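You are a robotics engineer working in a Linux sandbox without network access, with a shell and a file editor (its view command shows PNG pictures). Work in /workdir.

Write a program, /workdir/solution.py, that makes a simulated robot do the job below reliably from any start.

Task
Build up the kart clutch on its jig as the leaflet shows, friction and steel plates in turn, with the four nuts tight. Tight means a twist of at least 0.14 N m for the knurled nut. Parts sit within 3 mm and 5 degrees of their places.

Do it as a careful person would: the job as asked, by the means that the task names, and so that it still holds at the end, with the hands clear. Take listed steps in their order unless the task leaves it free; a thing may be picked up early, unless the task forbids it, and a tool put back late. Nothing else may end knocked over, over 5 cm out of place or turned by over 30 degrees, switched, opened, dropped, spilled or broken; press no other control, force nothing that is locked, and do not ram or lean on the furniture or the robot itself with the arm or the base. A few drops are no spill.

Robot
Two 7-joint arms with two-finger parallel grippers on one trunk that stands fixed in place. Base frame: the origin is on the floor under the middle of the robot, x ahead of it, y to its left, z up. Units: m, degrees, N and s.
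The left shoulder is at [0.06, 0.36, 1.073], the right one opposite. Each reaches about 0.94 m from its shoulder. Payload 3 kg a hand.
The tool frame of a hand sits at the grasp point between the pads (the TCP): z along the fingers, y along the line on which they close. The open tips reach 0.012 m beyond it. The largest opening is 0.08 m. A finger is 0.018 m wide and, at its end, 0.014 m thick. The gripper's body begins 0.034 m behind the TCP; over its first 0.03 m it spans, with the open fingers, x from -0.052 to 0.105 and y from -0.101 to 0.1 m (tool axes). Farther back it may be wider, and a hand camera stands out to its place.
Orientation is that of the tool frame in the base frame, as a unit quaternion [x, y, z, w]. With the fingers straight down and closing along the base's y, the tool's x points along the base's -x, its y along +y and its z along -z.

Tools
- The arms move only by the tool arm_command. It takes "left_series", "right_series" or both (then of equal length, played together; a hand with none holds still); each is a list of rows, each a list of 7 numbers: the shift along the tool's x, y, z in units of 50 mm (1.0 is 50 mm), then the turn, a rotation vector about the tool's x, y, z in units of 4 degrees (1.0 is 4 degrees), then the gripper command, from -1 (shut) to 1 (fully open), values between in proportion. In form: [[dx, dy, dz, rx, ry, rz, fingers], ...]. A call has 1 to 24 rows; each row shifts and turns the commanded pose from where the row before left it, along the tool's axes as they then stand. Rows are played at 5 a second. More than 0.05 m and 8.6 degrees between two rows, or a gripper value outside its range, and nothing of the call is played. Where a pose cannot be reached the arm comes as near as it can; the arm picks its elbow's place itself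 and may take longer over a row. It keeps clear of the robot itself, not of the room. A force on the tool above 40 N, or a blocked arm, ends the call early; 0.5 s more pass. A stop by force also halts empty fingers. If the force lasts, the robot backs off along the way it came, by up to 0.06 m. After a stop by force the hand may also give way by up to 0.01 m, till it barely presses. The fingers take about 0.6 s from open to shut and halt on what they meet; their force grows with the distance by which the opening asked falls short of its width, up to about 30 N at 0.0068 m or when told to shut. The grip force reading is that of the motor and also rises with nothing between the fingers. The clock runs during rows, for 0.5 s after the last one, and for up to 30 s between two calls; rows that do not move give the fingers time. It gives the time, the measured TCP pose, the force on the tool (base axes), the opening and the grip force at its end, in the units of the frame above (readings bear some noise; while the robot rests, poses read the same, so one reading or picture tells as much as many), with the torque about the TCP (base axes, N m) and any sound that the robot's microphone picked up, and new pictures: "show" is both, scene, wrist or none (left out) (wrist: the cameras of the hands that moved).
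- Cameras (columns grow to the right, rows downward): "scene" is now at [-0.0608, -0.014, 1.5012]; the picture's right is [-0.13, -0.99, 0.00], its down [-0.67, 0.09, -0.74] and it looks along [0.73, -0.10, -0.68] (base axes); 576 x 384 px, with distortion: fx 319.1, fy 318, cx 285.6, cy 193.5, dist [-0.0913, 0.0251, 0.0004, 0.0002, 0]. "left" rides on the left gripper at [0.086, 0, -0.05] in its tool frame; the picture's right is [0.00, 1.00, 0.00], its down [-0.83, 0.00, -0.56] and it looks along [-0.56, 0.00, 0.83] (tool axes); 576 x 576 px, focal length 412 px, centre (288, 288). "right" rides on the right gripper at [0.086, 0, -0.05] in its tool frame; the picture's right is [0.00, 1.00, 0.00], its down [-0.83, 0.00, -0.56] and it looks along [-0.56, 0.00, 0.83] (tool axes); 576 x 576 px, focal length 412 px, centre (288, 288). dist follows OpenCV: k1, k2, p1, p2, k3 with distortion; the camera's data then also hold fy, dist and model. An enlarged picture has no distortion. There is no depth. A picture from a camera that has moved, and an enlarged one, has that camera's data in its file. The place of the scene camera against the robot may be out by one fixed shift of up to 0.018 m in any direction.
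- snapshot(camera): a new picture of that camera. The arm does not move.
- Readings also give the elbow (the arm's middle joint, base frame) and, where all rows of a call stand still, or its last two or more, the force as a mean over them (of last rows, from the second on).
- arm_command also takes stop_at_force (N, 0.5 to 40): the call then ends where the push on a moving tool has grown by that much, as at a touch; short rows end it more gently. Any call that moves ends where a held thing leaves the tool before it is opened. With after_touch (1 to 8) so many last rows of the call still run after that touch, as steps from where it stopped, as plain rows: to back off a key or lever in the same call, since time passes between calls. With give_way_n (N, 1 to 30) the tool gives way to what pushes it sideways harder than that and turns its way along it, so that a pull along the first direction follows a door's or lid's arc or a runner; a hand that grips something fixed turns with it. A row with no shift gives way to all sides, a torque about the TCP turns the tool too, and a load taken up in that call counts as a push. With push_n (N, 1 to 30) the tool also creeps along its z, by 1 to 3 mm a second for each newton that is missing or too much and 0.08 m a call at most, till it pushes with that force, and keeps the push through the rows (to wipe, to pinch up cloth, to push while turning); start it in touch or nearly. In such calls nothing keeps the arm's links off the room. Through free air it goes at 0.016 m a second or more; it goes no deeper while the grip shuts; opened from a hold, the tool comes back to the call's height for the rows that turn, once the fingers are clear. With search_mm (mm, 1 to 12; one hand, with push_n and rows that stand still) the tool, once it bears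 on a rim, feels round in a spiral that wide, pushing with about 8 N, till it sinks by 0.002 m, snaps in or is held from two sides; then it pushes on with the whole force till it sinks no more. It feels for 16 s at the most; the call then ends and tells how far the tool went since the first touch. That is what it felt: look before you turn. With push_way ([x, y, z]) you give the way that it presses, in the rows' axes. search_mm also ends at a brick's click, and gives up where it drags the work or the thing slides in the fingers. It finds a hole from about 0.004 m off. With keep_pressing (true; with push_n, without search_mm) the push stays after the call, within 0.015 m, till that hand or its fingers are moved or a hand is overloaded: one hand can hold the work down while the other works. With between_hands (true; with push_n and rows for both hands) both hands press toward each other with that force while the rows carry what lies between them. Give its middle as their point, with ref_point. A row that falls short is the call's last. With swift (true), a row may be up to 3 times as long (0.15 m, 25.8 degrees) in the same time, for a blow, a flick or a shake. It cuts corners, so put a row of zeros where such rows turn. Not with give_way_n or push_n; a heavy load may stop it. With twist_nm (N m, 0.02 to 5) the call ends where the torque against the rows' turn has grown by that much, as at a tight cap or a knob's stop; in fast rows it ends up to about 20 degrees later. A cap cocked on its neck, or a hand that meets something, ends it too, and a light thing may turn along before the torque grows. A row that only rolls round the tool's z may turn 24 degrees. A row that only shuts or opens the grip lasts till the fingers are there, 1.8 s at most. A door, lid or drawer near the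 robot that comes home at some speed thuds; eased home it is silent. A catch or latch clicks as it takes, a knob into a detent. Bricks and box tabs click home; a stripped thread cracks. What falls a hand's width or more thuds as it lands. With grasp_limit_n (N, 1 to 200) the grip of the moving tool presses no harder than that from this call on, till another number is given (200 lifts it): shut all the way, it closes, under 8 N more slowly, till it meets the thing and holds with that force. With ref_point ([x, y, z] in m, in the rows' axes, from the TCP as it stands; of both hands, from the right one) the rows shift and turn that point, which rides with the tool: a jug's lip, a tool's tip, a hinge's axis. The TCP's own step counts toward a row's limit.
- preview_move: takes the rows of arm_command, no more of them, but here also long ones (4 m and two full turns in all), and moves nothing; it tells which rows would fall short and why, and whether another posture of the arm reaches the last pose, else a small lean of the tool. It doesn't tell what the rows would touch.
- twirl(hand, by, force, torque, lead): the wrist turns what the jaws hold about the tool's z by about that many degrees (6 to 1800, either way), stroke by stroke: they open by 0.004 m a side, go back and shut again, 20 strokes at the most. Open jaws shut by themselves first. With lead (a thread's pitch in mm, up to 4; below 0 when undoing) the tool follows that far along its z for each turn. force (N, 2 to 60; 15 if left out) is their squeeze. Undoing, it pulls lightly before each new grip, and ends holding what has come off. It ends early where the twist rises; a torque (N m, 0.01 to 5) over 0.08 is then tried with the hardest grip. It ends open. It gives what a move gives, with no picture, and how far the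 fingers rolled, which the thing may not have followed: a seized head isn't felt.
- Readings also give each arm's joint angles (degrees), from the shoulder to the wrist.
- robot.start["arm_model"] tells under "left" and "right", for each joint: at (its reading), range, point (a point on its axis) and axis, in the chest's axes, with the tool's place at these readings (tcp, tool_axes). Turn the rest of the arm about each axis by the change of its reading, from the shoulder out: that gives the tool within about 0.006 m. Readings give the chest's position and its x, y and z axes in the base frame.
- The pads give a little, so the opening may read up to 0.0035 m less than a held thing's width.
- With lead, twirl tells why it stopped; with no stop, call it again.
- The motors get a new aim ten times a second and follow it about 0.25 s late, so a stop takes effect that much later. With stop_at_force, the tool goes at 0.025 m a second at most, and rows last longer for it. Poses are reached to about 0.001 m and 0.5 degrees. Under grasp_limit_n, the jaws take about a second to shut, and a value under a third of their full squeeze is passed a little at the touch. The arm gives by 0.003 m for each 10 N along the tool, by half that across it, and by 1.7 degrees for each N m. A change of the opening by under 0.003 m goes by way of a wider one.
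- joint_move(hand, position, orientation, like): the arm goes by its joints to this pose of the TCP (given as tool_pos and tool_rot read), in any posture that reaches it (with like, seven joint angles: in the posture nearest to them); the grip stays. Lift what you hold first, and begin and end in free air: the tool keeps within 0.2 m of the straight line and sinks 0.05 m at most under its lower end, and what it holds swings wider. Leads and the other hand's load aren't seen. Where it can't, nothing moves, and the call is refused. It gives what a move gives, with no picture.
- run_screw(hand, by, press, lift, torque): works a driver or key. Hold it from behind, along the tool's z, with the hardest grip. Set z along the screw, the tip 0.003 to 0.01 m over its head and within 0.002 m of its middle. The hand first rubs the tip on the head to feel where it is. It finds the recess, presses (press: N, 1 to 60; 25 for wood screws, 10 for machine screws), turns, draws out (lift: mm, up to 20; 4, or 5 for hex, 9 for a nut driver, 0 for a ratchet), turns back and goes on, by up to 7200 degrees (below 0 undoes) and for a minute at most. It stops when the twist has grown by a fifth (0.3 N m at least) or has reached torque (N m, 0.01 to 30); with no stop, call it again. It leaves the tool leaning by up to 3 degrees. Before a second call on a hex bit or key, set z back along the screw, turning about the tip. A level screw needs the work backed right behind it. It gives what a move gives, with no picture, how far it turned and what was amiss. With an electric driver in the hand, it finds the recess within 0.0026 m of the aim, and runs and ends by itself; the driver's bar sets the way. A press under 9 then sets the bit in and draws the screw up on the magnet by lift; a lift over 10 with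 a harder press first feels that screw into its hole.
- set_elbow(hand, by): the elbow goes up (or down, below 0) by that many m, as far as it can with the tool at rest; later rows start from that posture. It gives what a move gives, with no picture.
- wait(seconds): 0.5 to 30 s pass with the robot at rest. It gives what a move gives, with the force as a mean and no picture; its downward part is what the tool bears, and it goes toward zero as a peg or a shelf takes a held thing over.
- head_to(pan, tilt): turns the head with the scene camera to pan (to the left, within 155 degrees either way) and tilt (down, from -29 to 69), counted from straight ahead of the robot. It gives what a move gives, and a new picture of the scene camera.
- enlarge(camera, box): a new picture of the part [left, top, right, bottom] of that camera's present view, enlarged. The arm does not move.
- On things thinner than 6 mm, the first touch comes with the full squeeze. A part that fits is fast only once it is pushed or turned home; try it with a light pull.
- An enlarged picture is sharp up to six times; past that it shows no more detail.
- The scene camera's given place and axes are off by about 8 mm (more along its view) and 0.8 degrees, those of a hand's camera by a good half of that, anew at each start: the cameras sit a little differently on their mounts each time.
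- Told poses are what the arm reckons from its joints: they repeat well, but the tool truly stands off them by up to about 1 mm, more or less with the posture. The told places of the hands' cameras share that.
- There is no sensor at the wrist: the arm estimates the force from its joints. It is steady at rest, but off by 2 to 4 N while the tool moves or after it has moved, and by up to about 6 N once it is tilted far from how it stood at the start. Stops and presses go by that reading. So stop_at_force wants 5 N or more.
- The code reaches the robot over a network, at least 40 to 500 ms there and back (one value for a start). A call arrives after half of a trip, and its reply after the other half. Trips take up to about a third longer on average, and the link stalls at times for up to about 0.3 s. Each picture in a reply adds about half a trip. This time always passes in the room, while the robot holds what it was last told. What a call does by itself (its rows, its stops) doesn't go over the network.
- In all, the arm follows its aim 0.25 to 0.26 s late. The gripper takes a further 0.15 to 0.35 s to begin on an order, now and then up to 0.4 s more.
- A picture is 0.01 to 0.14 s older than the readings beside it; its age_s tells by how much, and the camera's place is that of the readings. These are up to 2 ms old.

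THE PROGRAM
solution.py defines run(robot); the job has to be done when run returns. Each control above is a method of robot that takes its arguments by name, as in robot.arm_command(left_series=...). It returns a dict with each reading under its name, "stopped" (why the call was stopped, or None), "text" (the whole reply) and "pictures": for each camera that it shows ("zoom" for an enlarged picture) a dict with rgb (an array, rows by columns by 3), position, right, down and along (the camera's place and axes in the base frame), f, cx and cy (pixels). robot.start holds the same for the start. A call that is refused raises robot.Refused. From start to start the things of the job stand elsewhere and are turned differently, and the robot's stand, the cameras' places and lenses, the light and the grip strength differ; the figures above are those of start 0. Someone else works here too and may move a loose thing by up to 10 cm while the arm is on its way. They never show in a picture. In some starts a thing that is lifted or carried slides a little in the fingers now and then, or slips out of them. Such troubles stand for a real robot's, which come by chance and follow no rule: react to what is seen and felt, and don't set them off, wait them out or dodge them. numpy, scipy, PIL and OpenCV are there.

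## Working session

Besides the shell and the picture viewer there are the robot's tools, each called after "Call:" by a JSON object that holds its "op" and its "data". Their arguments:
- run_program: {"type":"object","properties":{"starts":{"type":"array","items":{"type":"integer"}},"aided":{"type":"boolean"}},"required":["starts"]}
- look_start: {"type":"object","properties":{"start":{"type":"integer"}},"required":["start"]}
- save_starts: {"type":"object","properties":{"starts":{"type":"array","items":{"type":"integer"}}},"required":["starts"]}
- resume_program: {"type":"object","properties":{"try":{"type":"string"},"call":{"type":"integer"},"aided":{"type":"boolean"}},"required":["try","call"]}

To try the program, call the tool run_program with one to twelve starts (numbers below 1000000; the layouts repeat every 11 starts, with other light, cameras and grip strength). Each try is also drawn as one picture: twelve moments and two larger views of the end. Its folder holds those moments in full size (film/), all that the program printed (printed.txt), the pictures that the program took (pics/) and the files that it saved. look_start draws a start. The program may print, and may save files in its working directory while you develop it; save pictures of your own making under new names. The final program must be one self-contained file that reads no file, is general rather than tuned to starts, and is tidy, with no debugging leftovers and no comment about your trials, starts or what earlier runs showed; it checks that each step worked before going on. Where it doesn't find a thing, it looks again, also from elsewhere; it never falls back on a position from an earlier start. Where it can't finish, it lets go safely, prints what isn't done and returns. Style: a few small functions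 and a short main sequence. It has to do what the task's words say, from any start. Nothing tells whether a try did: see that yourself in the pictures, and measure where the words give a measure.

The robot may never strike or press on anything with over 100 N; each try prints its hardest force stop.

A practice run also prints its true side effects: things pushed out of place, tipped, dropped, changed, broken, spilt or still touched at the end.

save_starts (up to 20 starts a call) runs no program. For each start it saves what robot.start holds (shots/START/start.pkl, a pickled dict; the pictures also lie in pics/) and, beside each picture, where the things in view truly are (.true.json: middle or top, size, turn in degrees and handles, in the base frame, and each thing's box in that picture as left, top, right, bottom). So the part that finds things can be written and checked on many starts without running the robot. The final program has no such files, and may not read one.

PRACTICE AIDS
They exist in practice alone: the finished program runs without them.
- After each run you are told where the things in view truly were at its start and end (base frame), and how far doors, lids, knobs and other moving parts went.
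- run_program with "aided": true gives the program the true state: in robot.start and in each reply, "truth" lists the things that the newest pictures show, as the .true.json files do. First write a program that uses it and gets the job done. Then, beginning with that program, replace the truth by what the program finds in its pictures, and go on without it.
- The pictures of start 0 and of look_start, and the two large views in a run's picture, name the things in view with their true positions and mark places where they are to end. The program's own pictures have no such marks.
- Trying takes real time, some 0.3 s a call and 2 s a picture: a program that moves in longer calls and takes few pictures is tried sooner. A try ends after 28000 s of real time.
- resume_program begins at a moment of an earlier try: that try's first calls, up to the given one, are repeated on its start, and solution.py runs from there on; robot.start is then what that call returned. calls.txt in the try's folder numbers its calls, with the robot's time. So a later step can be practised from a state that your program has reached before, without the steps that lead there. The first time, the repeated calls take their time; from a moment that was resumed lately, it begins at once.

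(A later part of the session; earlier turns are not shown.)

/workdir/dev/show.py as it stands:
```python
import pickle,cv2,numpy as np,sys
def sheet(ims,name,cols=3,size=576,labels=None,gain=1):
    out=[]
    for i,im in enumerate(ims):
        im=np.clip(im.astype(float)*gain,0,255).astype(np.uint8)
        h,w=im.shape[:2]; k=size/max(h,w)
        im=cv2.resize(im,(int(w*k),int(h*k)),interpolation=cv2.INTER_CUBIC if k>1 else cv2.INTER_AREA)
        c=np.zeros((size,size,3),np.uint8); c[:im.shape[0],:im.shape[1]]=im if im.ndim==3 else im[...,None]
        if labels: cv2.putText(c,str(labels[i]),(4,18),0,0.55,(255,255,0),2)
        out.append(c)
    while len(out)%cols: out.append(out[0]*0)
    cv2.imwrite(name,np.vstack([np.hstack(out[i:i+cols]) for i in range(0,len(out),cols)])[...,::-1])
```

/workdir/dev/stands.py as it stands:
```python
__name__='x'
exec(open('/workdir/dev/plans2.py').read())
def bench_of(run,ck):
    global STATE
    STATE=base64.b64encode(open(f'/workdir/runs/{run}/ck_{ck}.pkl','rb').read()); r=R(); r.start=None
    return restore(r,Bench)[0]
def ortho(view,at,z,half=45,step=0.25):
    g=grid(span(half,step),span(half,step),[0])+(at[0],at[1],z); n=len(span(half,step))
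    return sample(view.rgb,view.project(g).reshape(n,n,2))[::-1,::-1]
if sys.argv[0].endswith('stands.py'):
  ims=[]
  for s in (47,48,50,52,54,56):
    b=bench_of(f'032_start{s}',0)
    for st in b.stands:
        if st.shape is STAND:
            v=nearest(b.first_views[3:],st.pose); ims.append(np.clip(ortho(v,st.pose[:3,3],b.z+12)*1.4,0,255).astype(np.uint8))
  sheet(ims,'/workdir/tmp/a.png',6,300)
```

```bash
cd /workdir && cat src/c_vision.py && cat dev/plans7.py && cat dev/plans8.py && cat tmp/v74.py
```

```text
# ---------------------------------------------------------------- seeing

class View:
    """A picture with the pose of its camera. `blind` lists what may hide things in it."""
    BINS = 12

    def __init__(self, picture, mount=np.eye(4), blind=()):
        self.told = np.eye(4)
        self.told[:3] = np.column_stack([picture["right"], picture["down"], picture["along"],
                                         1000 * np.array(picture["position"])])
        self.camera = self.told @ mount
        self.rgb, self.focal, self.blind = picture["rgb"], picture["f"], list(blind)
        self.centre = np.array([picture["cx"], picture["cy"]]) - 0.5
        smooth = cv2.GaussianBlur(np.sqrt(self.rgb.astype(np.float32) + 5), (0, 0), 1.0)
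        self.slope = [cv2.Sobel(smooth, -1, dx, 1 - dx) / 8 for dx in (1, 0)]
        self.grain = 4 * np.median(np.sqrt((self.slope[0] ** 2 + self.slope[1] ** 2).sum(-1))) + 0.02
        self._maps = {}

    @property
    def eye(self):
        return self.camera[:3, 3]

    def behind(self, things):
        """The same view, with these things in the way too."""
        view = copy.copy(self)
        view.blind = self.blind + list(things)
        return view

    def project(self, points):
        local = (points - self.eye) @ self.camera[:3, :3]
        return local[..., :2] / np.maximum(local[..., 2:], 1) * self.focal + self.centre

    def on_level(self, pixels, z):
        """Where the rays through pixels meet the level z."""
        plane = (np.asarray(pixels, float) - self.centre) / self.focal
        rays = np.concatenate([plane, np.ones_like(plane[..., :1])], -1) @ self.camera[:3, :3].T
        return self.eye + rays * (z - self.eye[2]) / np.minimum(rays[..., 2:], -1e-3)

    def inside(self, pixels):
        return ((pixels > 3) & (pixels < np.array(self.rgb.shape[1::-1]) - 4)).all(-1)

    def scale(self, point):
        """Pixels to the mm at a point."""
        return self.focal / max((point - self.eye) @ self.camera[:3, 2], 1)

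    def across(self, pixels, normals):
        """How clearly an edge runs through each pixel, square to its normal: 0 to 1."""
        dx, dy = (sample(slope, pixels) for slope in self.slope)
        nx, ny = normals[..., :1], normals[..., 1:]
        clear = np.linalg.norm(dx * nx + dy * ny, axis=-1) - 0.7 * np.linalg.norm(dx * ny - dy * nx, axis=-1)
        clear = np.maximum(clear, 0)
        return clear / (clear + self.grain)

    def edge_maps(self, slack):
        """For each direction, how clear an edge there is within `slack` pixels: 0 to 255."""
        slack = int(round(slack))
        if slack not in self._maps:
            if 0 not in self._maps:
                dx, dy = self.slope
                xx, xy, yy = (dx * dx).sum(-1), (dx * dy).sum(-1), (dy * dy).sum(-1)
                maps = []
                for cos, sin, _ in (heading(180 * k / self.BINS).astype(np.float32) for k in range(self.BINS)):
                    power = np.clip(cos * cos * xx + 2 * cos * sin * xy + sin * sin * yy, 0, xx + yy)
                    clear = np.maximum(np.sqrt(power) - 1.5 * np.sqrt(xx + yy - power), 0)
                    maps.append((255 * clear / (clear + self.grain)).astype(np.uint8))
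                self._maps[0] = np.array(maps)
            disc = cv2.getStructuringElement(cv2.MORPH_ELLIPSE, (2 * slack + 1,) * 2)
            self._maps[slack] = np.array([cv2.blur(cv2.dilate(m, disc), (slack + 1 | 1,) * 2) for m in self._maps[0]])
        return self._maps[slack]


def nearest(views, where):
    return min(views, key=lambda view: apart(view.camera, where))


def sample(image, pixels):
    rows = pixels.reshape(len(pixels), -1, 2).astype(np.float32)
    values = cv2.remap(image, rows[..., 0], rows[..., 1], cv2.INTER_LINEAR)
    return values.reshape(pixels.shape[:-1] + image.shape[2:])


def unhidden(view, shape, where, points):
    """Those of a part's points, given in its own frame, that nothing hides."""
    way = carry(inverse(where), view.eye) - points[:, :3]
    way /= np.linalg.norm(way, axis=1, keepdims=True)
    rays = points[:, None, :3] + way[:, None] * np.r_[1:12:1.0, 12:90:2.0, 90:170:6.0][:, None]
    hidden = (shape.distance(rays) < 0).any(1)
    for thing in view.blind:
        hidden |= (thing.distance(carry(where, rays)) < 0).any(1)
    return points[~hidden]


def edges_in_view(view, shape, where):
    """The edge points that show of a part at a pose, with the outlines of its rods."""
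    eye, edges = carry(inverse(where), view.eye), list(shape.edges)
    for x, y, radius, bottom, top in shape.rods:
        offset = eye[:2] - (x, y)
        graze = np.degrees(np.arccos(radius / max(np.linalg.norm(offset), radius)))
        for side in (-1, 1):
            foot = np.array([x, y, 0]) + radius * heading(bearing_of(offset) + side * graze)
            edges.append(outline([foot + (0, 0, bottom), foot + (0, 0, top)], 8))
    return unhidden(view, shape, where, np.vstack(edges))


def trace(view, edges, where):
    """The pixels of edge points and the normals of the edges in the picture."""
    pixels = view.project(carry(where, edges[:, :3]))
    way = view.project(carry(where, edges[:, :3] + 0.1 * edges[:, 3:])) - pixels
    return pixels, way[:, ::-1] * (1, -1) / (np.linalg.norm(way, axis=1, keepdims=True) + 1e-9)


def match(view, shape, where, shifts, step, count=250):
    """How well some `count` of a part's edge points show with its pose moved by each of the shifts."""
    edges = edges_in_view(view, shape, where)
    if len(edges) <= 10:
        return np.zeros(len(shifts))
    edges, maps = edges[::1 + len(edges) // count], view.edge_maps(0.6 * step * view.scale(where[:3, 3]))
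    normals = trace(view, edges, where)[1]
    bins = np.round(np.arctan2(normals[:, 1], normals[:, 0]) / np.pi * view.BINS).astype(int) % view.BINS
    pixels = view.project(carry(where, edges[:, :3]) + shifts[:, None])
    seen = view.inside(pixels)
    column, row = np.moveaxis(np.where(seen[..., None], pixels + 0.5, 0).astype(int), -1, 0)
    return (maps[bins, row, column] * seen).sum(1) / 255 / np.maximum(seen.sum(1), 0.6 * len(edges))


def search(views, shape, starts, shifts, step, count=250):
    """The part at the best of the start poses, each moved by each of the shifts, which lie about `step` apart."""
    scores = np.mean([[match(view, shape, start, shifts, step, count) for start in starts] for view in views], 0)
    start, shift = np.unravel_index(scores.argmax(), scores.shape)
    return Thing(shape, shifted(starts[start], shifts[shift]), scores.max())


def best(things):
    return max(things, key=lambda thing: thing.score, default=None)


def ranked(things):
    return sorted(things, key=lambda thing: -thing.score)


def edge_offsets(view, edges, where, reach):
    """For each edge point: its normal, how far along that the nearest edge lies, and how clear it is."""
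    pixels, normals = trace(view, edges, where)
    steps = span(reach + 1, 0.5)
    clear = view.across(pixels[:, None] + steps[:, None] * normals[:, None], normals[:, None])
    left, middle, right = clear[:, :-2], clear[:, 1:-1], clear[:, 2:]
    peaks = middle * (middle >= left) * (middle > right) * np.exp(-0.5 * (steps[1:-1] / (0.7 * reach)) ** 2)
    pick = np.arange(len(edges)), peaks.argmax(1)
    fine = 0.25 * (left[pick] - right[pick]) / np.minimum(left[pick] - 2 * middle[pick] + right[pick], -1e-6)
    weight = middle[pick] * (peaks[pick] > 0) * view.inside(pixels)
    return normals, steps[1:-1][pick[1]] + np.clip(fine, -0.5, 0.5), weight


def refine(views, shape, where, give, prior=None, start=0.8):
    """Fits a pose to the edges in the views. `give` is how far each of its six numbers may leave the prior."""
    prior = where if prior is None else prior
    stiffness = np.diag(1 / np.maximum(give, 1e-3) ** 2)
    for reach in start * np.array([1, 0.7, 0.5, 0.35, 0.3, 0.3]):
        spin = max(shape.spins, key=lambda angle: quality(views[0], shape, spun(where, angle)), default=0)
        where, prior = spun(where, spin), spun(prior, spin)
        off = np.r_[where[:3, 3] - prior[:3, 3], turn_of(where @ inverse(prior))]
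        normal, right = stiffness.copy(), -stiffness @ off
        for view in views:
            edges, scale = edges_in_view(view, shape, where), view.scale(where[:3, 3])
            if len(edges) < 10:
                continue
            pixel_reach = max(reach * scale, 1.5)
            normals, offsets, weight = edge_offsets(view, edges, where, pixel_reach)
            here = view.project(carry(where, edges[:, :3]))
            slopes = np.stack([((view.project(carry(nudged(where, 0.01 * unit), edges[:, :3])) - here)
                                * normals).sum(1) / 0.01 for unit in np.eye(6)], 1)
            weight = weight ** 2 / (1 + (2 * offsets / pixel_reach) ** 2) ** 2 / max(0.3 * scale, 1) ** 2
            normal += slopes.T @ (slopes * weight[:, None])
            right += slopes.T @ (offsets * weight)
        where = nudged(where, np.linalg.solve(normal, right))
    return Thing(shape, where, np.mean([quality(view, shape, where) for view in views]))


def quality(view, shape, where):
    """How much better the part's edges show at this pose than they would by chance: about 0 to 1."""
    edges = edges_in_view(view, shape, where)
    if len(edges) < 10:
        return 0.0
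    pixels, normals = trace(view, edges, where)
    seen, slack = view.inside(pixels), max(0.2 * view.scale(where[:3, 3]), 0.6)
    near = pixels[:, None] + np.linspace(-slack, slack, 5)[:, None] * normals[:, None]
    clear = view.across(near, normals[:, None]).max(1)
    return float((clear * seen).sum() / max(seen.sum(), 0.6 * len(edges), 30))


def colour_mask(rgb, colour):
    red, green, blue = np.moveaxis(rgb.astype(np.float32) + 1, -1, 0)
    warm = (red > 1.25 * blue) & (red > 0.95 * green)
    bench = (2 * green > 1.12 * (red + blue)) & (green > red)
    return {"blue": (blue > 1.25 * red) & (blue > 1.1 * green), "red": red > 2.2 * green,
            "yellow": warm & (red < 2.0 * green) & (green > 1.3 * blue), "brown": warm & (red > 1.2 * green),
            "grey": (np.maximum(red, blue) < 1.45 * np.minimum(red, blue)) & ~bench, "bench": bench}[colour]


def colour_share(view, colour, places, circles):
    """How much of the level circles (radius, height) round each of the places shows that colour."""
    points = np.vstack([ring(*circle, count=12)[:, :3] for circle in circles])
    pixels = view.project(np.reshape(places, (-1, 1, 3)) + points)
    return (colour_mask(sample(view.rgb, pixels), colour) & view.inside(pixels)).mean(1)


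def shows_colour(view, thing):
    """Whether a part has the colour of its kind: on its face, or on its side if it has fallen over."""
    shape = thing.shape
    if shape.topples and tilt_of(thing.pose) > 40:
        return colour_share(view, shape.colour, thing.middle, [(min(shape.radius, shape.height) / 3, 0)])[0] > 0.4
    face = unhidden(view, shape, thing.pose, np.vstack([ring(*circle, count=50) for circle in shape.face]))
    pixels = view.project(carry(thing.pose, face[:, :3]))
    facing = (view.eye - thing.middle) @ thing.pose[:3, 2] / np.linalg.norm(view.eye - thing.middle)
    return len(face) > 2 and facing > 0.35 and colour_mask(sample(view.rgb, pixels), shape.colour).mean() > 0.6


def new_patches(view, earlier, shape, z, known):
    """Where over the level z a part may lie, by patches of its colour that are new and are none of the known things."""
    pixels = earlier.project(view.on_level(np.dstack(np.indices(view.rgb.shape[:2])[::-1]), z))
    now, before = (cv2.GaussianBlur(rgb.astype(np.float32) + 1, (0, 0), 1.2)
                   for rgb in (view.rgb, sample(earlier.rgb, pixels)))
    change = np.linalg.norm(np.sqrt(now) - np.sqrt(before * np.median(now / before)), axis=-1)
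    mask = (change > 1) & earlier.inside(pixels) & colour_mask(now, shape.colour) & ~colour_mask(before, shape.colour)
    mask = mask.astype(np.uint8)
    for thing in known:
        foot = carry(thing.pose, ring(thing.shape.radius + 3, thing.shape.waist)[:, :3])
        hull = cv2.convexHull(view.project(np.vstack([thing.points, foot])).astype(np.int32))
        cv2.polylines(cv2.fillConvexPoly(mask, hull, 0), [hull], True, 0, 7)
    for operation, size in ((cv2.MORPH_OPEN, 3), (cv2.MORPH_CLOSE, 9)):
        mask = cv2.morphologyEx(mask, operation, np.ones((size, size), np.uint8))
    for contour in cv2.findContours(mask, cv2.RETR_EXTERNAL, cv2.CHAIN_APPROX_SIMPLE)[0]:
        middle, radius = cv2.minEnclosingCircle(view.on_level(contour[:, 0], z)[:, :2].astype(np.float32))
        size = radius / np.hypot(shape.radius, shape.height / 2) + 1e-3
        yield Thing(shape, level((*middle, z - shape.height / 2)), min(size, 1 / size))


def search_step(shape):
    return 0.06 * shape.radius ** 0.8 + 0.4


def locate(view, shape, guess, reach):
    """The part within `reach` of the guess, at the same height and tilt but at any turn about its axis."""
    step, angles = search_step(shape), np.arange(0, shape.period or 1, 3.0)
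    for turns, half, pitch in ((angles[::len(angles) // 3 + 1], reach, step), (angles, 2 * step, step / 2)):
        starts = [spun(guess, turn) for turn in turns]
        guess = search([view], shape, starts, lattice((half, half, 0), pitch), pitch).pose
    return refine([view], shape, guess, (9, 9, 0, 0, 0, 9 * bool(shape.period)), start=step)


def rough_fits(view, shape, at, reach, steepest):
    """Poses at any tilt up to the steepest in which a part may show within `reach` of a point, the best first."""
    step, pitch, found = 1.5 * search_step(shape), 9 if shape.large else 15, []
    shifts = (lattice((reach, reach, 0), step)[:, None] + lattice((0, 0, 12 * shape.large), 12)).reshape(-1, 3)
    for tilt, spin in grid(np.arange(0, steepest + 1, pitch), np.arange(0, shape.period or 1, 15)):
        for way in np.linspace(0, 360, max(round(360 * heading(tilt)[1] / pitch), 1), endpoint=False):
            start = pose(at, tilt * heading(way)) @ level((0, 0, -shape.height / 2), spin)
            scores = match(view, shape, start, shifts, step, 60)
            order = np.argsort(-scores)[:3 if tilt else 80]
            found += [Thing(shape, shifted(start, shifts[k]), scores[k]) for k in order]
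    kept = []
    for thing in ranked(found):
        if len(kept) < 60 and all(np.linalg.norm(thing.middle - other.middle) > 2 * step
                                  or thing.pose[:3, 2] @ other.pose[:3, 2] < 0.9 for other in kept):
            kept.append(thing)
    return kept


def pin_down(views, shape, at, reach, steepest, known):
    """Fits to the views of a part that lies within `reach` of a point, among the known things."""
    def climb(thing, turn, step, depth):
        ray = (views[0].eye - thing.middle) / np.linalg.norm(views[0].eye - thing.middle)
        shifts = lattice((2 * step, 2 * step, 0), step)[:, None] + span(depth, step)[:, None] * ray
        turns = [turn * heading(way) for way in range(0, 360, 60)] + [(0, 0, turn), (0, 0, -turn)] * bool(shape.period)
        starts = [thing.pose] + [tipped(thing.pose, way, shape.height / 2) for way in turns if turn]
        return search(views, shape, starts, shifts.reshape(-1, 3), step, 90)

    def is_new(thing, overlap):
        twins = [other for other in known if other.shape is shape and np.linalg.norm(other.middle - thing.middle) < 4]
        return not twins and clearance(thing.points, known) > -overlap

    def polish(thing):
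        passes = [thing]
        for start in search_step(shape) * np.array([1, 2, 2, 2, 1]):
            passes.append(refine(views, shape, passes[-1].pose, (3, 3, 3, 5, 5, 5), start=start))
        return best(passes[1:])

    step, turn = 1.5 * search_step(shape), 4.2 if shape.large else 7
    fits = [climb(thing, 0, step, 30) for thing in rough_fits(views[0], shape, at, reach, steepest)]
    fits = ranked(fit for fit in fits if is_new(fit, 1.5 * step + 1))[:8]
    fits = [climb(climb(fit, turn, 0.6 * step, 2 * step), turn / 2, 0.35 * step, step) for fit in fits]
    views = [view.behind(known) for view in views]
    fits = [polish(fit) for fit in fits]
    return [replace(fit, pose=level(fit.pose[:3, 3], yaw_of(fit.pose))) if tilt_of(fit.pose) < 2 else fit
            for fit in fits if is_new(fit, 1.5) and any(shows_colour(view, fit) for view in views)]


def spot(view, shape, z):
    """The parts of one kind that may stand on the bench with their undersides at the level z."""
    step, found = 1.5 * search_step(shape), []
    corners = view.on_level(grid([0, view.rgb.shape[1]], [0, view.rgb.shape[0]]), z + shape.height / 2)[:, :2]
    low, high = np.maximum(corners.min(0), view.eye[:2] - 520), np.minimum(corners.max(0), view.eye[:2] + 520)
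    for tile in grid(np.arange(low[0], high[0] + 35, 70), np.arange(low[1], high[1] + 35, 70), [z]):
        shifts = lattice((35, 35, 0), step)
        colour = colour_share(view, shape.colour, tile + shifts, shape.face)
        likely = (colour > 0.45) & (colour_share(view, "bench", tile + shifts, [(shape.radius + 22, 0)]) > 0.2)
        if likely.any():
            scores = match(view, shape, level(tile), shifts[likely], step, 90) * (0.3 + colour[likely])
            found += [Thing(shape, level(tile + shifts[likely][k]), scores[k]) for k in np.argsort(-scores)[:30]]
    things = []
    for thing in ranked(found):
        if thing.score > 0.35 and all(apart(thing.pose, other.pose) > 1.3 * shape.radius for other in things):
            things.append(thing)

    def settle(guess):
        fits = [locate(view, shape, guess, 1.5 * step), refine([view], shape, guess, (9, 9, 0, 0, 0, 0), start=step)]
        for fit in fits:
            fit.score *= 0.4 + 0.6 * colour_share(view, shape.colour, fit.pose[:3, 3], shape.face)[0]
        return best(fits)

    return [settle(thing.pose) for thing in things[:KIT[shape] + 2]]


def rails_under(view, plate):
    """The wooden rails on which a plate lies."""
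    bars = grid(span(66, 2), (-30, 30), [0])
    frames = [level(plate.pose[:3, 3], yaw) for yaw in range(0, 180, 2)]
    bare = [colour_mask(sample(view.rgb, view.project(carry(frame, bars))), "bench").mean() for frame in frames]
    return Thing(RAILS, raised(frames[np.argmin(bare)], -RAILS.height))


def find_rest(view, rest, reach):
    """A small wooden rest, within `reach` of where it is thought to be and at any turn."""
    starts = [level(rest.pose[:3, 3], yaw) for yaw in np.arange(0, rest.shape.period, 4)]
    found = search([view], rest.shape, starts, lattice((reach, reach, 0), 1), 1)
    return found if found.score > 0.4 else rest


def label_corners(view, z):
    """The corner pixels of the jig's yellow label, in the order of LABEL, and its rough pose; or None."""
    red, green, blue = np.moveaxis(view.rgb.astype(np.float32), -1, 0)
    mask = (green > 1.45 * blue + 8) & (red > 0.92 * green) & (red < 1.4 * green)
    for contour in cv2.findContours(mask.astype(np.uint8), cv2.RETR_EXTERNAL, cv2.CHAIN_APPROX_NONE)[0]:
        if len(contour) < 60 or not view.inside(contour[:, 0]).all():
            continue
        box = cv2.minAreaRect(view.on_level(contour[:, 0], z)[:, :2].astype(np.float32))
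        if abs(max(box[1]) - 90) < 12 and abs(min(box[1]) - 13.5) < 5:
            loop = np.c_[cv2.boxPoints(box), np.full(4, z)]
            long = max(np.diff(loop[:3], axis=0), key=np.linalg.norm)
            axes = level(loop.mean(0), wrap(bearing_of(long) - 90, 180))
            order = np.argsort((carry(inverse(axes), loop)[:, :2] > 0) @ (2, 1))
            return sharpen_corners(view, view.project(loop))[order], axes
    return None


def sharpen_corners(view, corners):
    """Moves the sides of a bright four-sided patch onto its edges."""
    bright = cv2.GaussianBlur(view.rgb[..., :2].astype(np.float32).sum(-1), (0, 0), 0.7)
    for reach in (5, 3, 2):
        sides, steps = [], span(reach, 0.25)
        for a, b in zip(corners, np.roll(corners, -1, 0)):
            inward = (b - a)[::-1] * (1, -1) / np.linalg.norm(b - a)
            inward *= np.sign((corners.mean(0) - a) @ inward)
            points = a + (b - a) * np.linspace(0.15, 0.85, 40)[:, None]
            rise = np.gradient(sample(bright, points[:, None] + steps[:, None] * inward), axis=1)
            rise = np.maximum(rise - 0.5 * rise.max(1, keepdims=True), 0) + 1e-9
            points += (rise @ steps / rise.sum(1))[:, None] * inward
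            dx, dy, x, y = cv2.fitLine(points.astype(np.float32), cv2.DIST_HUBER, 0.3, 0.01, 0.01).ravel().astype(float)
            sides.append(np.cross((x, y, 1), (x + dx, y + dy, 1)))
        crossings = np.cross(np.roll(sides, 1, 0), sides)
        corners = crossings[:, :2] / crossings[:, 2:]
    return corners


def solve_mount(sightings, label, doubt):
    """How the camera truly sits on its mount, the label's pose (known to `doubt` mm) and each sighting's misfit."""
    def misfit(x):
        corners, rows = carry(level(x[6:9], x[9]), LABEL), []
        for view, pixels in sightings:
            local = carry(inverse(view.told @ pose(x[:3], x[3:6])), corners)
            rows.append((local[:, :2] - (pixels - view.centre) / view.focal * local[:, 2:]).ravel())
        return np.array(rows)

    def cost(x):
        return np.r_[misfit(x).ravel() / 0.15, x[:3] / 5, x[3:6] / 0.8, (x[6:9] - label[:3, 3]) / doubt]

    x = least_squares(cost, np.r_[np.zeros(6), label[:3, 3], yaw_of(label)], loss="soft_l1").x
    return pose(x[:3], x[3:6]), level(x[6:9], x[9]), np.sqrt((misfit(x) ** 2).mean(1))


exec(open('/workdir/dev/stands.py').read().split("if sys.argv")[0])
def note(*a): pass
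LOGS=[]
def transfer(b,p,*a):
    LOGS.append(f"   move {p.thing.shape.name} {p.thing.middle[:2].round()} {'rough ' if p.rough else ''}{show(p)}"); b.loose.remove(p.thing); LAST[:]=[p]
LAST=[]
def let_go(p): pass
Bench.park=lambda b,a:None
def ex(b,shape,at,reach):
    p=LAST[0]; t=p.thing
    if p.rough and tilt_of(p.end)<1: return Thing(shape,p.end@inverse(p.start)@t.pose)
    if shape is PUSHER: return Thing(shape,shape.resting((*p.end[:2,3],b.z),bearing_of(p.end[:2,2]),51))
    return Thing(shape,level((*p.end[:2,3],b.z)))
Bench.examine=ex
def go(b,step):
    for k in range(3):
        try: return choose_plan(b,step)
        except Setback as e: LOGS.append(f'   !! {e}')
def first(run):
    b=bench_of(run,0)
    return b
if sys.argv[1]=='cases':
  def fit_of(run,c): return unpack(pickle.load(open(sorted(glob.glob(f'/workdir/runs/{run}/k{c:04d}_*.pkl'))[0],'rb'))['things'][0])
  for run,ck,t in [('032_start48',9,fit_of('032_start48',422)),('032_start52',15,None),('032_start54',10,None),('032_start55',15,None),
                   ('031_start38',2,unpack(pickle.load(open('/workdir/tmp/stray_031_start38.pkl','rb')))),('031_start40',9,unpack(pickle.load(open('/workdir/tmp/stray_031_start40.pkl','rb')))),('031_start37',10,None)]:
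    b=bench_of(run,ck); b.failed_grips=[]; t0=time.time(); LOGS.clear()
    vs=thaw(pickle.load(open(sorted(glob.glob(f'/workdir/runs/{run}/s0*.pkl'))[-1],'rb'))['views']); b.rests=[find_rest(nearest(vs,r.pose),r,14) for r in b.rests]
    if t: b.loose=[o for o in b.loose if o.shape is not t.shape]+[t]
    p=go(b,STEPS[ck]); print(run,'\n'+'\n'.join(LOGS),'\n   ->',show(p),round(time.time()-t0),'s',flush=True)
else:
  for run in sys.argv[1:]:
    b=bench_of(run,0); t0=time.time(); LOGS.clear(); b.failed_grips=[]
    clear_jig(b); ms=[]
    for step in STEPS:
        if not any(t.shape is step.shape for t in b.loose): continue
        p=go(b,step); ms.append(round(p.merit)); b.loose.remove(p.thing); b.built.append(Thing(step.shape,seat_of(b,step)))
    print(run,ms,round(time.time()-t0),'s\n'+'\n'.join(l[:150] for l in LOGS),flush=True)
exec(open('/workdir/dev/plans7.py').read().split("if sys.argv[1]=='cases'")[0])
def fit_of(run,c): return unpack(pickle.load(open(sorted(glob.glob(f'/workdir/runs/{run}/k{c:04d}_*.pkl'))[0],'rb'))['things'][0])
def again(run,c):
    fs=sorted(glob.glob(f'/workdir/runs/{run}/k{int(c):04d}_*.pkl')); d=pickle.load(open(fs[0],'rb'))
    views=[kept(f)[0] for f in fs]; shape=unpack((d['shape'],0,0)).shape; known=[unpack(p) for p in d['known']]
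    for st in (0,shape.steepest):
        fits=ranked(pin_down(views,shape,np.array(d['at']),d['reach'],st,known)); print('  ',run,c,st,[(desc(f),f.middle) for f in fits[:2]],flush=True)
    return fits[0] if fits else None
cases={'68':lambda:(7,fit_of('034_start68',333)),'76':lambda:(2,fit_of('034_start76',156)),'72':lambda:(9,fit_of('034_start72',442)),'72b':lambda:(9,fit_of('034_start72',552)),
       '74':lambda:(15,[again('034_start74',c) for c in (856,901,826)][-1])}
for k in sys.argv[1:]:
    run='034_start'+k[:2]; ck,t=cases[k]()
    b=bench_of(run,ck); b.failed_grips=[]; t0=time.time(); LOGS.clear()
    t.pose[2,3]=max(t.pose[2,3],b.z)
    b.loose=[o for o in b.loose if o.shape is not t.shape]+[t]
    p=go(b,STEPS[ck]); print(run,'\n'+'\n'.join(LOGS),'\n   ->',show(p),round(time.time()-t0),'s',flush=True)
exec(open('/workdir/dev/lib.py').read())
fs=sorted(glob.glob('/workdir/runs/034_start74/k0826_*.pkl')); d=pickle.load(open(fs[0],'rb'))
views=[kept(f)[0] for f in fs]; known=[unpack(p) for p in d['known']]
print([x for x in (d['truth']['things'] if isinstance(d['truth'],dict) else d['truth']) if x['name']=='clutch spring' and x['tilt']>50])
vs=[v.behind(known) for v in views]; out=[]
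for yaw in range(0,180,15):
    p=tipped(level((836,-129,815-14),yaw),(0,90,0),14)
    f=refine(vs,SPRING,p,(3,3,3,5,5,5),start=1.5); f=refine(vs,SPRING,f.pose,(3,3,3,5,5,5),start=0.8); out.append(f)
f=best(out); print(desc(f),f.middle,bearing_of(f.pose[:2,2]),[quality(v,SPRING,f.pose) for v in vs],clearance(f.points,known))
pickle.dump(pack(f),open('/workdir/tmp/stray74.pkl','wb'))
r=rough_fits(views[0],SPRING,np.array(d['at']),d['reach'],90)
print([(i,round(t.score,2),t.middle.round(),round(tilt_of(t.pose))) for i,t in enumerate(r) if i<8 or (np.linalg.norm(views[0].project(t.middle)-views[0].project(f.middle))<15 and abs(t.pose[:3,2]@f.pose[:3,2])>.85)])
sheet([draw(v,[f],1.5,1.4) for v in vs],'/workdir/tmp/a.png',2,800)
```

```bash
cd /workdir && cat src/h_main.py src/g_nuts.py && diff -r src src_034
```

```text
# ---------------------------------------------------------------- the job

ATTEMPTS = 8


@dataclass
class Step:
    """A part and its place on the jig. Heights are those of its underside over the bench."""
    shape: Shape
    seat: float
    entry: float           # where it has to be in line
    release: float = 0.0   # where the hand stops lowering it, if that is not its seat
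    slack: float = 4.5     # from how much higher it still finds its way by itself
    guide: Shape = None    # what it goes over, if that shows beside the held part
    at: tuple = (0, 0)


STEPS = [Step(SLEEVE, 22, 54, slack=20, guide=SHAFT), Step(BASKET, 22, 54), Step(WASHER, 40, 54, slack=12, guide=SHAFT),
         Step(HUB, 43, 54),
         *(Step(shape, seat, 69, 63.5) for shape, seat in zip([FRICTION, STEEL] * 3, (46.9, 50.2, 52.5, 55.7, 58.1))),
         Step(PUSHER, 52.8, 61), Step(BEARING, 65, 73), Step(PRESSURE, 61.4, 88),
         *(Step(SPRING, 66.4, 88, guide=STUD, at=POSTS[k]) for k in (0, 3, 1, 2)),
         *(Step(NUT, 93.8, 103, 93.8 + THREAD, 1.3, STUD, POSTS[k]) for k in (0, 2, 3, 1))]


def seat_of(bench, step):
    """Where the part belongs: friction plates go by the basket, all that comes after the hub by the hub."""
    guide = BASKET if step.shape is FRICTION else HUB
    base = next((thing.pose for thing in bench.built if thing.shape is guide), bench.jig.pose)
    yaw = yaw_of(bench.jig.pose) + wrap(yaw_of(base) - yaw_of(bench.jig.pose), guide.period)
    return level((*base[:2, 3], bench.z), yaw) @ level((*step.at, step.seat))


def goal_of(bench, step):
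    """The pose at which the part is let go, and the leans that the hand may have there."""
    end = raised(seat_of(bench, step), step.release and step.release - step.seat)
    if step.shape is NUT:
        return end, [nut_lean(bench.right, end[:3, 3])]
    return end, LEANS[1:4] if step.shape in (FRICTION, STEEL) else LEANS


def moving_plan(bench, thing):
    """A way to stand a part up, to bring it within the right hand's reach or at least to get it free; or None."""
    step = next(step for step in STEPS if step.shape is thing.shape)
    plan = righting_plan(bench, thing) if thing.fallen else relay_plan(bench, thing, *goal_of(bench, step))
    return plan or (None if thing.shape.large else rough_plan(bench, thing))


def rearrange(bench, thing):
    """Moves a part that the right hand cannot build in from how it lies, or else a small one that hems it in."""
    near = [other for other in bench.loose if other is not thing and other.shape.topples and not other.shape.stand
            and apart(other.pose, thing.pose) < thing.shape.radius + 50]
    near.sort(key=lambda other: apart(other.pose, thing.pose))
    plan = next(filter(None, (moving_plan(bench, other) for other in [thing, *near])), None)
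    if plan is None:
        bench.failed_grips, bench.leeway = [], min(bench.leeway + 2, 4)
        raise Setback(f"the {thing.shape.name} is out of reach")
    if plan.arm is bench.left:
        bench.park(bench.right)
    try:
        transfer(bench, plan, 3, 3)
        let_go(plan)
    finally:
        if plan.arm is bench.left:
            bench.park(bench.left)
    moved = Thing(plan.thing.shape, plan.end)
    unsure = plan.thing.fallen or plan.rough
    bench.loose += filter(None, [bench.examine(moved.shape, moved.middle, 25) if unsure else moved])


def crowded(bench, thing):
    """Whether the hand could not get at a small part well once the clutch stands beside it."""
    if thing.shape is SLEEVE or thing.shape.radius > 20 or apart(thing.pose, bench.jig.pose) > 170:
        return False
    clutch = [Thing(step.shape, seat_of(bench, step)) for step in STEPS if step.shape in (BASKET, HUB)]
    takes = [best_of(alike(thing.shape, thing.pose), bench, bench.right, thing, GRIPS[thing.shape], lean, clutch)
             for lean in LEANS[:4]]
    return not any(take and take[0] > 8 for take in takes)


def stand_back(bench, trouble):
    print(f"Looking again, as {trouble}.")
    note("SETBACK", trouble)
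    back_off(bench.right)
    bench.park(bench.right)


def clear_jig(bench):
    """Moves away the parts that stand too close to the jig."""
    for _ in range(ATTEMPTS):
        thing = next((thing for thing in bench.loose if crowded(bench, thing)), None)
        if thing is None:
            return
        try:
            rearrange(bench, thing)
        except Setback as trouble:
            stand_back(bench, trouble)
            bench.survey(thing.shape)


def find_on_clutch(bench, step):
    """The part of this step if it shows at or over its seat, else None. Follows up how basket and hub have turned."""
    shape, seat = step.shape, seat_of(bench, step)
    whole = bench.right.look(carry(bench.jig.pose, (0, 0, max(step.seat, 45))), 140)
    view = whole.behind([bench.jig, *bench.built])
    turned = [spun(raised(seat, 18), angle) for angle in ((0, -4, 4) if shape.period else (0,))]
    starts = seat, search([view], shape, turned, lattice((0.8, 0.8, 20), 0.4), 0.4).pose
    give = 0.5, 0.5, 2, 1.5, 1.5, 3 * bool(shape.period)
    fits = [refine([view], shape, start, give, raised(seat, start[2, 3] - seat[2, 3])) for start in starts]
    found = max(fits, key=lambda fit: fit.score + 0.08 * (fit is fits[0]))
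    note("seat", desc(found), found.pose[:3, 3] - seat[:3, 3], [round(float(t.score), 2) for t in fits], shows_colour(view, found), truth(bench.right, shape))
    keep(view, [found])
    if found.score < 0.42 or not shows_colour(view, found):
        return None
    for thing in bench.built:
        if thing.shape in (BASKET, HUB):
            view = whole.behind(other for other in bench.built + [found] if other is not thing)
            again = refine([view], thing.shape, thing.pose, (0.4, 0.4, 0.05, 0.1, 0.1, 2), start=1.5)
            note("  again", desc(again), again.pose[:3, 3] - thing.pose[:3, 3])
            thing.pose = again.pose if again.score > 0.3 else thing.pose
    return found


def is_seated(bench, step, found):
    return found is not None and abs(found.pose[2, 3] - bench.z - step.seat) < 2.2 and tilt_of(found.pose) < 3


def look_again(bench, step):
    """Looks for the part of this step on the clutch, from two sides."""
    for yaw in (0, 45):
        bench.right.asked_gap = 80
        bench.travel(bench.right, tool_pose(carry(bench.jig.pose, (-15, 0, max(step.seat, 60) + 60)), yaw), settle=2)
        found = find_on_clutch(bench, step)
        if found:
            return found
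    return None


def choose_plan(bench, step):
    """A plan for a part of this step, which is first stood up or brought nearer if need be."""
    end, leans = goal_of(bench, step)
    for _ in range(6):
        things = bench.find(step.shape)
        upright = [thing for thing in things if not thing.fallen]
        plan = make_plan(bench, [bench.right], upright, end, [GRIPS[step.shape]], leans)
        if plan:
            return plan
        rearrange(bench, things[0])
    raise Setback(f"the {step.shape.name} is out of reach")


def fit(bench, step):
    """Fetches one part and builds it in."""
    plan, is_nut = choose_plan(bench, step), step.shape is NUT
    if is_nut and apart(plan.start, plan.end) < 2 and plan.start[2, 3] < plan.end[2, 3] + step.slack:
        held = pick(bench, plan)
    else:
        held = transfer(bench, plan, bench.z + step.entry - plan.end[2, 3], step.slack, step.guide)
    if is_nut:
        screw_down(plan, (plan.arm.pose @ held)[:3, 3], bench.z + step.seat)
    let_go(plan, NUT_GAP if is_nut else None)


def build_in(bench, step):
    """Fits a part and checks it. After a setback it looks where the part has got to and goes on from there."""
    bench.failed_grips, bench.leeway = [], 0.0
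    for _ in range(ATTEMPTS):
        finished = step.shape is not NUT
        try:
            fit(bench, step)
            finished, found = True, find_on_clutch(bench, step)
            if not is_seated(bench, step, found):
                raise Setback(f"the {step.shape.name} does not show in its seat")
        except Setback as trouble:
            stand_back(bench, trouble)
            found = look_again(bench, step)
        if finished and is_seated(bench, step, found):
            return bench.built.append(found)
        bench.survey(step.shape, strays=[found] if found else [])
    raise Setback(f"the {step.shape.name} could not be built in")


def run(robot):
    robot = Counted(robot)
    bench = Bench(robot)
    try:
        bench.park(bench.left)
        bench.measure_jig()
        bench.calibrate_left()
        bench.take_stock()
        clear_jig(bench)
        checkpoint(bench, "0")
        for step in STEPS:
            build_in(bench, step)
            checkpoint(bench, str(len(bench.built)))
        print("The clutch is built up and its four nuts are tight.")
    except (Setback, Missing, robot.Refused) as trouble:
        print(f"Stopped, as {trouble}. Not done:", ", ".join(step.shape.name for step in STEPS[len(bench.built):]))
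    bench.park(bench.right)

# ---------------------------------------------------------------- the nuts

PITCH = 1.0           # of the studs' thread
THREAD = 6.0          # how far a nut runs down it
NUT_GAP = 25.5        # an opening that frees a nut and still passes its neighbours
TIGHT = 0.14          # N m
OVERTURN = 170.0      # how far the hand turns on once the nut resists that much


def stroke_range(arm, axis, lean):
    """The yaws between which the hand can turn a nut without leaving its reach; None if there are none."""
    def reaches(yaw):
        return arm.reaches(level(axis, yaw) @ GRIPS[NUT].tool(lean))

    ahead = arm.azimuth(axis)
    ends = [list(itertools.takewhile(reaches, ahead + np.arange(0, limit, 2 * np.sign(limit)))) for limit in (-98, 194)]
    return (ends[0][-1], ends[1][-1]) if ends[0] else None


def nut_lean(arm, axis):
    """The least lean that gives the hand a good stroke on this stud."""
    for lean in (0, 10, 12, 15, 18):
        stroke = stroke_range(arm, axis, lean)
        if stroke and stroke[1] - stroke[0] > 105:
            return lean
    raise Missing("a stud is out of reach")


def screw_down(plan, axis, seat):
    """Turns a nut that sits on its stud at `axis`, stroke by stroke, until it resists and the pads slide round it."""
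    arm = plan.arm
    low, high = stroke_range(arm, np.r_[axis[:2], seat], plan.lean)
    per_row, turned, resisted = (18 if plan.lean else 24), 0.0, 0.0

    def tool(yaw, turned):
        return level((*axis[:2], max(axis[2] - turned / 360 * PITCH, seat)), yaw) @ plan.grip.tool(plan.lean)

    def yaw_now():
        return arm.wrist_turn(arm.pose) + arm.azimuth(axis) - 47 * arm.sign

    def arc(start, end, step):
        """Poses round the stud; going forward, they follow the nut down."""
        yaws = np.linspace(start, end, int(np.ceil(abs(end - start) / step)) + 1)
        return [tool(yaw, turned + max(start - yaw, 0)) for yaw in yaws]

    def resists():
        arm.set_gap(0)
        if abs(arm.gap - plan.grip.width) > 2.5:
            raise Setback("a nut has left its stud")
        stops = [arm.play(arc(yaw_now(), yaw_now() - 15, 5), twist_nm=TIGHT) for _ in range(3)]
        note("test", round(turned), stops, arm.gap)
        return sum(stops) >= 2

    while resisted < OVERTURN:
        if turned > 360 * (THREAD / PITCH + 5):
            raise Setback("a nut does not get tight")
        tight = turned > 360 * THREAD / PITCH + 90 and (resisted or resists())
        start = yaw_now()
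        poses = arc(start, min(low, start - 5), per_row)
        arm.play([poses[0], *poses, poses[-1]], [0] * len(poses) + [NUT_GAP], swift=True)
        turned += start - yaw_now()
        resisted += (start - yaw_now()) * bool(tight)
        note("stroke", round(turned), arm.pose[:3, 3] - tool(yaw_now(), turned)[:3, 3], arm.force, arm.gap)
        if resisted < OVERTURN:
            arm.play([arm.pose] + arc(yaw_now(), high, 22)[1:], swift=True)

diff -r src/c_vision.py src_034/c_vision.py
278,281d277
<     def is_new(thing, overlap):
<         twins = [other for other in known if other.shape is shape and np.linalg.norm(other.middle - thing.middle) < 4]
<         return not twins and clearance(thing.points, known) > -overlap
< 
290c286
<     fits = ranked(fit for fit in fits if is_new(fit, 1.5 * step + 1))[:8]
---
>     fits = ranked(fit for fit in fits if clearance(fit.points, known) > -1.5 * step - 1)[:8]
295c291
<             for fit in fits if is_new(fit, 1.5) and any(shows_colour(view, fit) for view in views)]
---
>             for fit in fits if clearance(fit.points, known) > -1.5 and any(shows_colour(view, fit) for view in views)]
diff -r src/e_bench.py src_034/e_bench.py
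204,205c204
<         return best(replace(thing, pose=raised(thing.pose, max(self.z - thing.pose[2, 3], 0)))
<                     for thing in found if thing.score > 0.42)
---
>         return best(thing for thing in found if thing.score > 0.42)
diff -r src/f_handling.py src_034/f_handling.py
15,19d14
<     def bite(self, lean):
<         """How far the fingertips reach past the middle of the contact."""
<         cos, sin, _ = heading(lean)
<         return self.depth or (self.middle - self.tip - 9 * abs(sin)) / cos
< 
22c17,19
<         return tool_pose((*self.at, self.middle), self.yaw, lean) @ pose((0, 0, self.bite(lean) - TIP))
---
>         cos, sin, _ = heading(lean)
>         depth = self.depth or (self.middle - self.tip - 9 * abs(sin)) / cos
>         return tool_pose((*self.at, self.middle), self.yaw, lean) @ pose((0, 0, depth - TIP))
30d26
<              WASHER: [GRIPS[WASHER]] + [Grip(34.5, -1, 1.5, at=(x, 0), room=6) for x in (-5, 5)],
62,65c58
<     if grip.room < 0:
<         shallow = (abs(lean) > 8 and over_rails < 1) or (lowest < -1 and (abs(lean) > 8 or not bench.leeway))
<     else:
<         shallow = not thing.shape.large and grip.bite(lean) < 0
---
>     shallow = grip.room < 0 and abs(lean) > 8 and min(lowest + 2, over_rails) < 1
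129d121
<     tool = raised(tool, max(bench.z - 2 - carry(tool, hand_points(grip.width))[:, 2].min(), 0))
```

```bash
cd /workdir && cat dev/lib.py | head -40; (timeout 500 python3 dev/plans7.py 034_start67 034_start68 034_start69 034_start70 034_start71 > tmp/p7a.txt 2>&1 &) ; timeout 500 python3 dev/plans7.py 034_start72 034_start73 034_start74 034_start75 034_start76 > tmp/p7b.txt 2>&1; sleep 5; cat tmp/p7a.txt tmp/p7b.txt
```

```text
import glob, json, pickle, os, sys, time
sys.path.insert(0,'/workdir/dev')
from show import sheet
exec(''.join(open(f).read() for f in sorted(glob.glob('/workdir/src/*.py'))+['/workdir/dev/head.py']))
def load(run,n):
    f=[x for x in glob.glob(f'/workdir/runs/{run}*/pics/{n:03d}_*.png')][0]
    p={k:(np.array(v) if isinstance(v,list) else v) for k,v in json.load(open(f[:-4]+'.json')).items()}
    p['rgb']=cv2.imread(f)[...,::-1].copy(); return p
def kept(f):
    d=pickle.load(open(f,'rb')); v=review(d)
    side=0 if (inverse(d['tool'])@d['told'])[0,3]>0 and d.get('side')=='left' else 1
    v.blind=[Thing(Shape('fingers',0,0,[],[block(*b) for b in hand_boxes(d['gap'][side])[4:]]),d['tool'])]+[unpack(p) for p in d['blind']]
    return v,[unpack(p) for p in d['things']]
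def draw(view,things,gain=1.3,k=1):
    im=np.clip(view.rgb*gain,0,255).astype(np.uint8)
    if k!=1: im=cv2.resize(im,None,fx=k,fy=k,interpolation=cv2.INTER_CUBIC)
    for t in things:
        e=edges_in_view(view,t.shape,t.pose)
        for u in view.project(carry(t.pose,e[:,:3])):
            if np.abs(u).max()<2000: cv2.circle(im,tuple(int(round(x)) for x in ((u+.5)*k-.5)*16),12,(255,0,255),-1,cv2.LINE_AA,4)
    return im
034_start67 [21, 4, 19, 17, 18, 18, 18, 18, 18, 20, 22, 23, 21, 21, 23, 24, 22, 24, 22, 24] 14 s
   move friction plate [656. 213.] left lean 0 merit 24.1 w53.0 tool tilt [0, 0] end [690.  57. 752.] tilt 0
   move friction plate [846. 187.] left lean 7 merit 17.9 w53.0 tool tilt [7, 7] end [690.  57. 752.] tilt 0
   move pressure plate [852.  27.] left lean 28 merit 18.0 w33.4 tool tilt [28, 28] end [690.  57. 752.] tilt 0
034_start68 [23, 4, 19, 21, 18, 18, 18, 18, 18, 21, 22, 23, 22, 22, 24, 24, 22, 25, 22, 24] 14 s
   move clutch hub [ 911. -536.] right lean -21 merit -2.5 w9.5 tool tilt [21, 21] end [ 813. -471.  739.] tilt 0
   move friction plate [668. 194.] left lean 0 merit 24.4 w53.0 tool tilt [0, 0] end [652.  35. 751.] tilt 0
   move friction plate [838. 175.] left lean 7 merit 18.8 w53.0 tool tilt [7, 7] end [652.  35. 751.] tilt 0
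   move pressure plate [858.  17.] left lean 28 merit 16.4 w33.4 tool tilt [28, 28] end [652.  35. 751.] tilt 0
034_start69 [23, 4, 19, 19, 18, 18, 12, 18, 18, 21, 22, 23, 21, 21, 24, 24, 22, 25, 22, 24] 16 s
   move bronze sleeve [862. -80.] right lean 21 merit 16.1 w24.2 tool tilt [21, 21] end [ 734. -310.  740.] tilt 0
   move friction plate [820. 238.] left lean 0 merit 24.2 w53.0 tool tilt [0, 0] end [679.  44. 752.] tilt 0
   move pressure plate [843.  81.] left lean 21 merit 20.4 w33.4 tool tilt [21, 21] end [679.  44. 752.] tilt 0
034_start70 [23, 4, 19, 21, 18, 18, 18, 18, 18, 20, 22, 23, 22, 21, 24, 24, 22, 25, 22, 24] 12 s
   move friction plate [697. 214.] left lean 0 merit 24.2 w53.0 tool tilt [0, 0] end [722.  56. 751.] tilt 0
   move friction plate [882. 204.] left lean 14 merit 11.8 w53.0 tool tilt [14, 14] end [722.  56. 751.] tilt 0
   move pressure plate [880.  43.] left lean -35 merit 13.1 w33.4 tool tilt [35, 35] end [722.  56. 751.] tilt 0
034_start72 [23, 4, 19, 20, 18, 18, 18, 18, 18, 21, 22, 23, 21, 21, 23, 24, 22, 25, 22, 24] 14 s
   move friction plate [656. 205.] left lean 0 merit 24.4 w53.0 tool tilt [0, 0] end [644.  45. 751.] tilt 0
   move friction plate [841. 176.] left lean 7 merit 18.5 w53.0 tool tilt [7, 7] end [644.  45. 751.] tilt 0
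   move pressure plate [842.  18.] left lean 28 merit 18.8 w33.4 tool tilt [28, 28] end [644.  45. 751.] tilt 0
034_start73 [23, 4, 19, 17, 18, 18, 18, 18, 18, 20, 22, 23, 21, 21, 23, 24, 22, 25, 22, 24] 13 s
   move friction plate [669. 210.] left lean 0 merit 24.4 w53.0 tool tilt [0, 0] end [656.  51. 752.] tilt 0
   move friction plate [827. 142.] left lean 7 merit 19.2 w53.0 tool tilt [7, 7] end [656.  51. 752.] tilt 0
   move pressure plate [843. -17.] right lean 28 merit 17.1 w33.4 tool tilt [28, 28] end [656.  51. 752.] tilt 0
034_start74 [23, 4, 19, 21, 18, 18, 15, 18, 18, 20, 22, 23, 21, 21, 23, 24, 22, 25, 22, 24] 13 s
   move friction plate [828. 166.] left lean 0 merit 21.0 w53.0 tool tilt [0, 0] end [665.  14. 752.] tilt 0
   move pressure plate [822.   7.] left lean 21 merit 19.9 w33.4 tool tilt [21, 21] end [665.  14. 752.] tilt 0
034_start75 [23, 4, 19, 21, 18, 18, 12, 18, 18, 20, 22, 23, 21, 21, 23, 21, 22, 25, 22, 24] 12 s
   move friction plate [826. 168.] left lean 0 merit 21.3 w53.0 tool tilt [0, 0] end [669.  20. 752.] tilt 0
   move pressure plate [860.  12.] left lean 28 merit 15.9 w33.4 tool tilt [28, 28] end [669.  20. 752.] tilt 0
034_start76 [21, 4, 19, 21, 18, 18, 13, 18, 18, 20, 22, 18, 21, 21, 23, 24, 22, 25, 22, 24] 12 s
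   move clutch hub [ 881. -562.] right lean -14 merit -0.9 w9.5 tool tilt [14, 14] end [ 775. -611.  740.] tilt 0
   move friction plate [826. 157.] left lean 7 merit 19.7 w53.0 tool tilt [7, 7] end [658.  22. 752.] tilt 0
```

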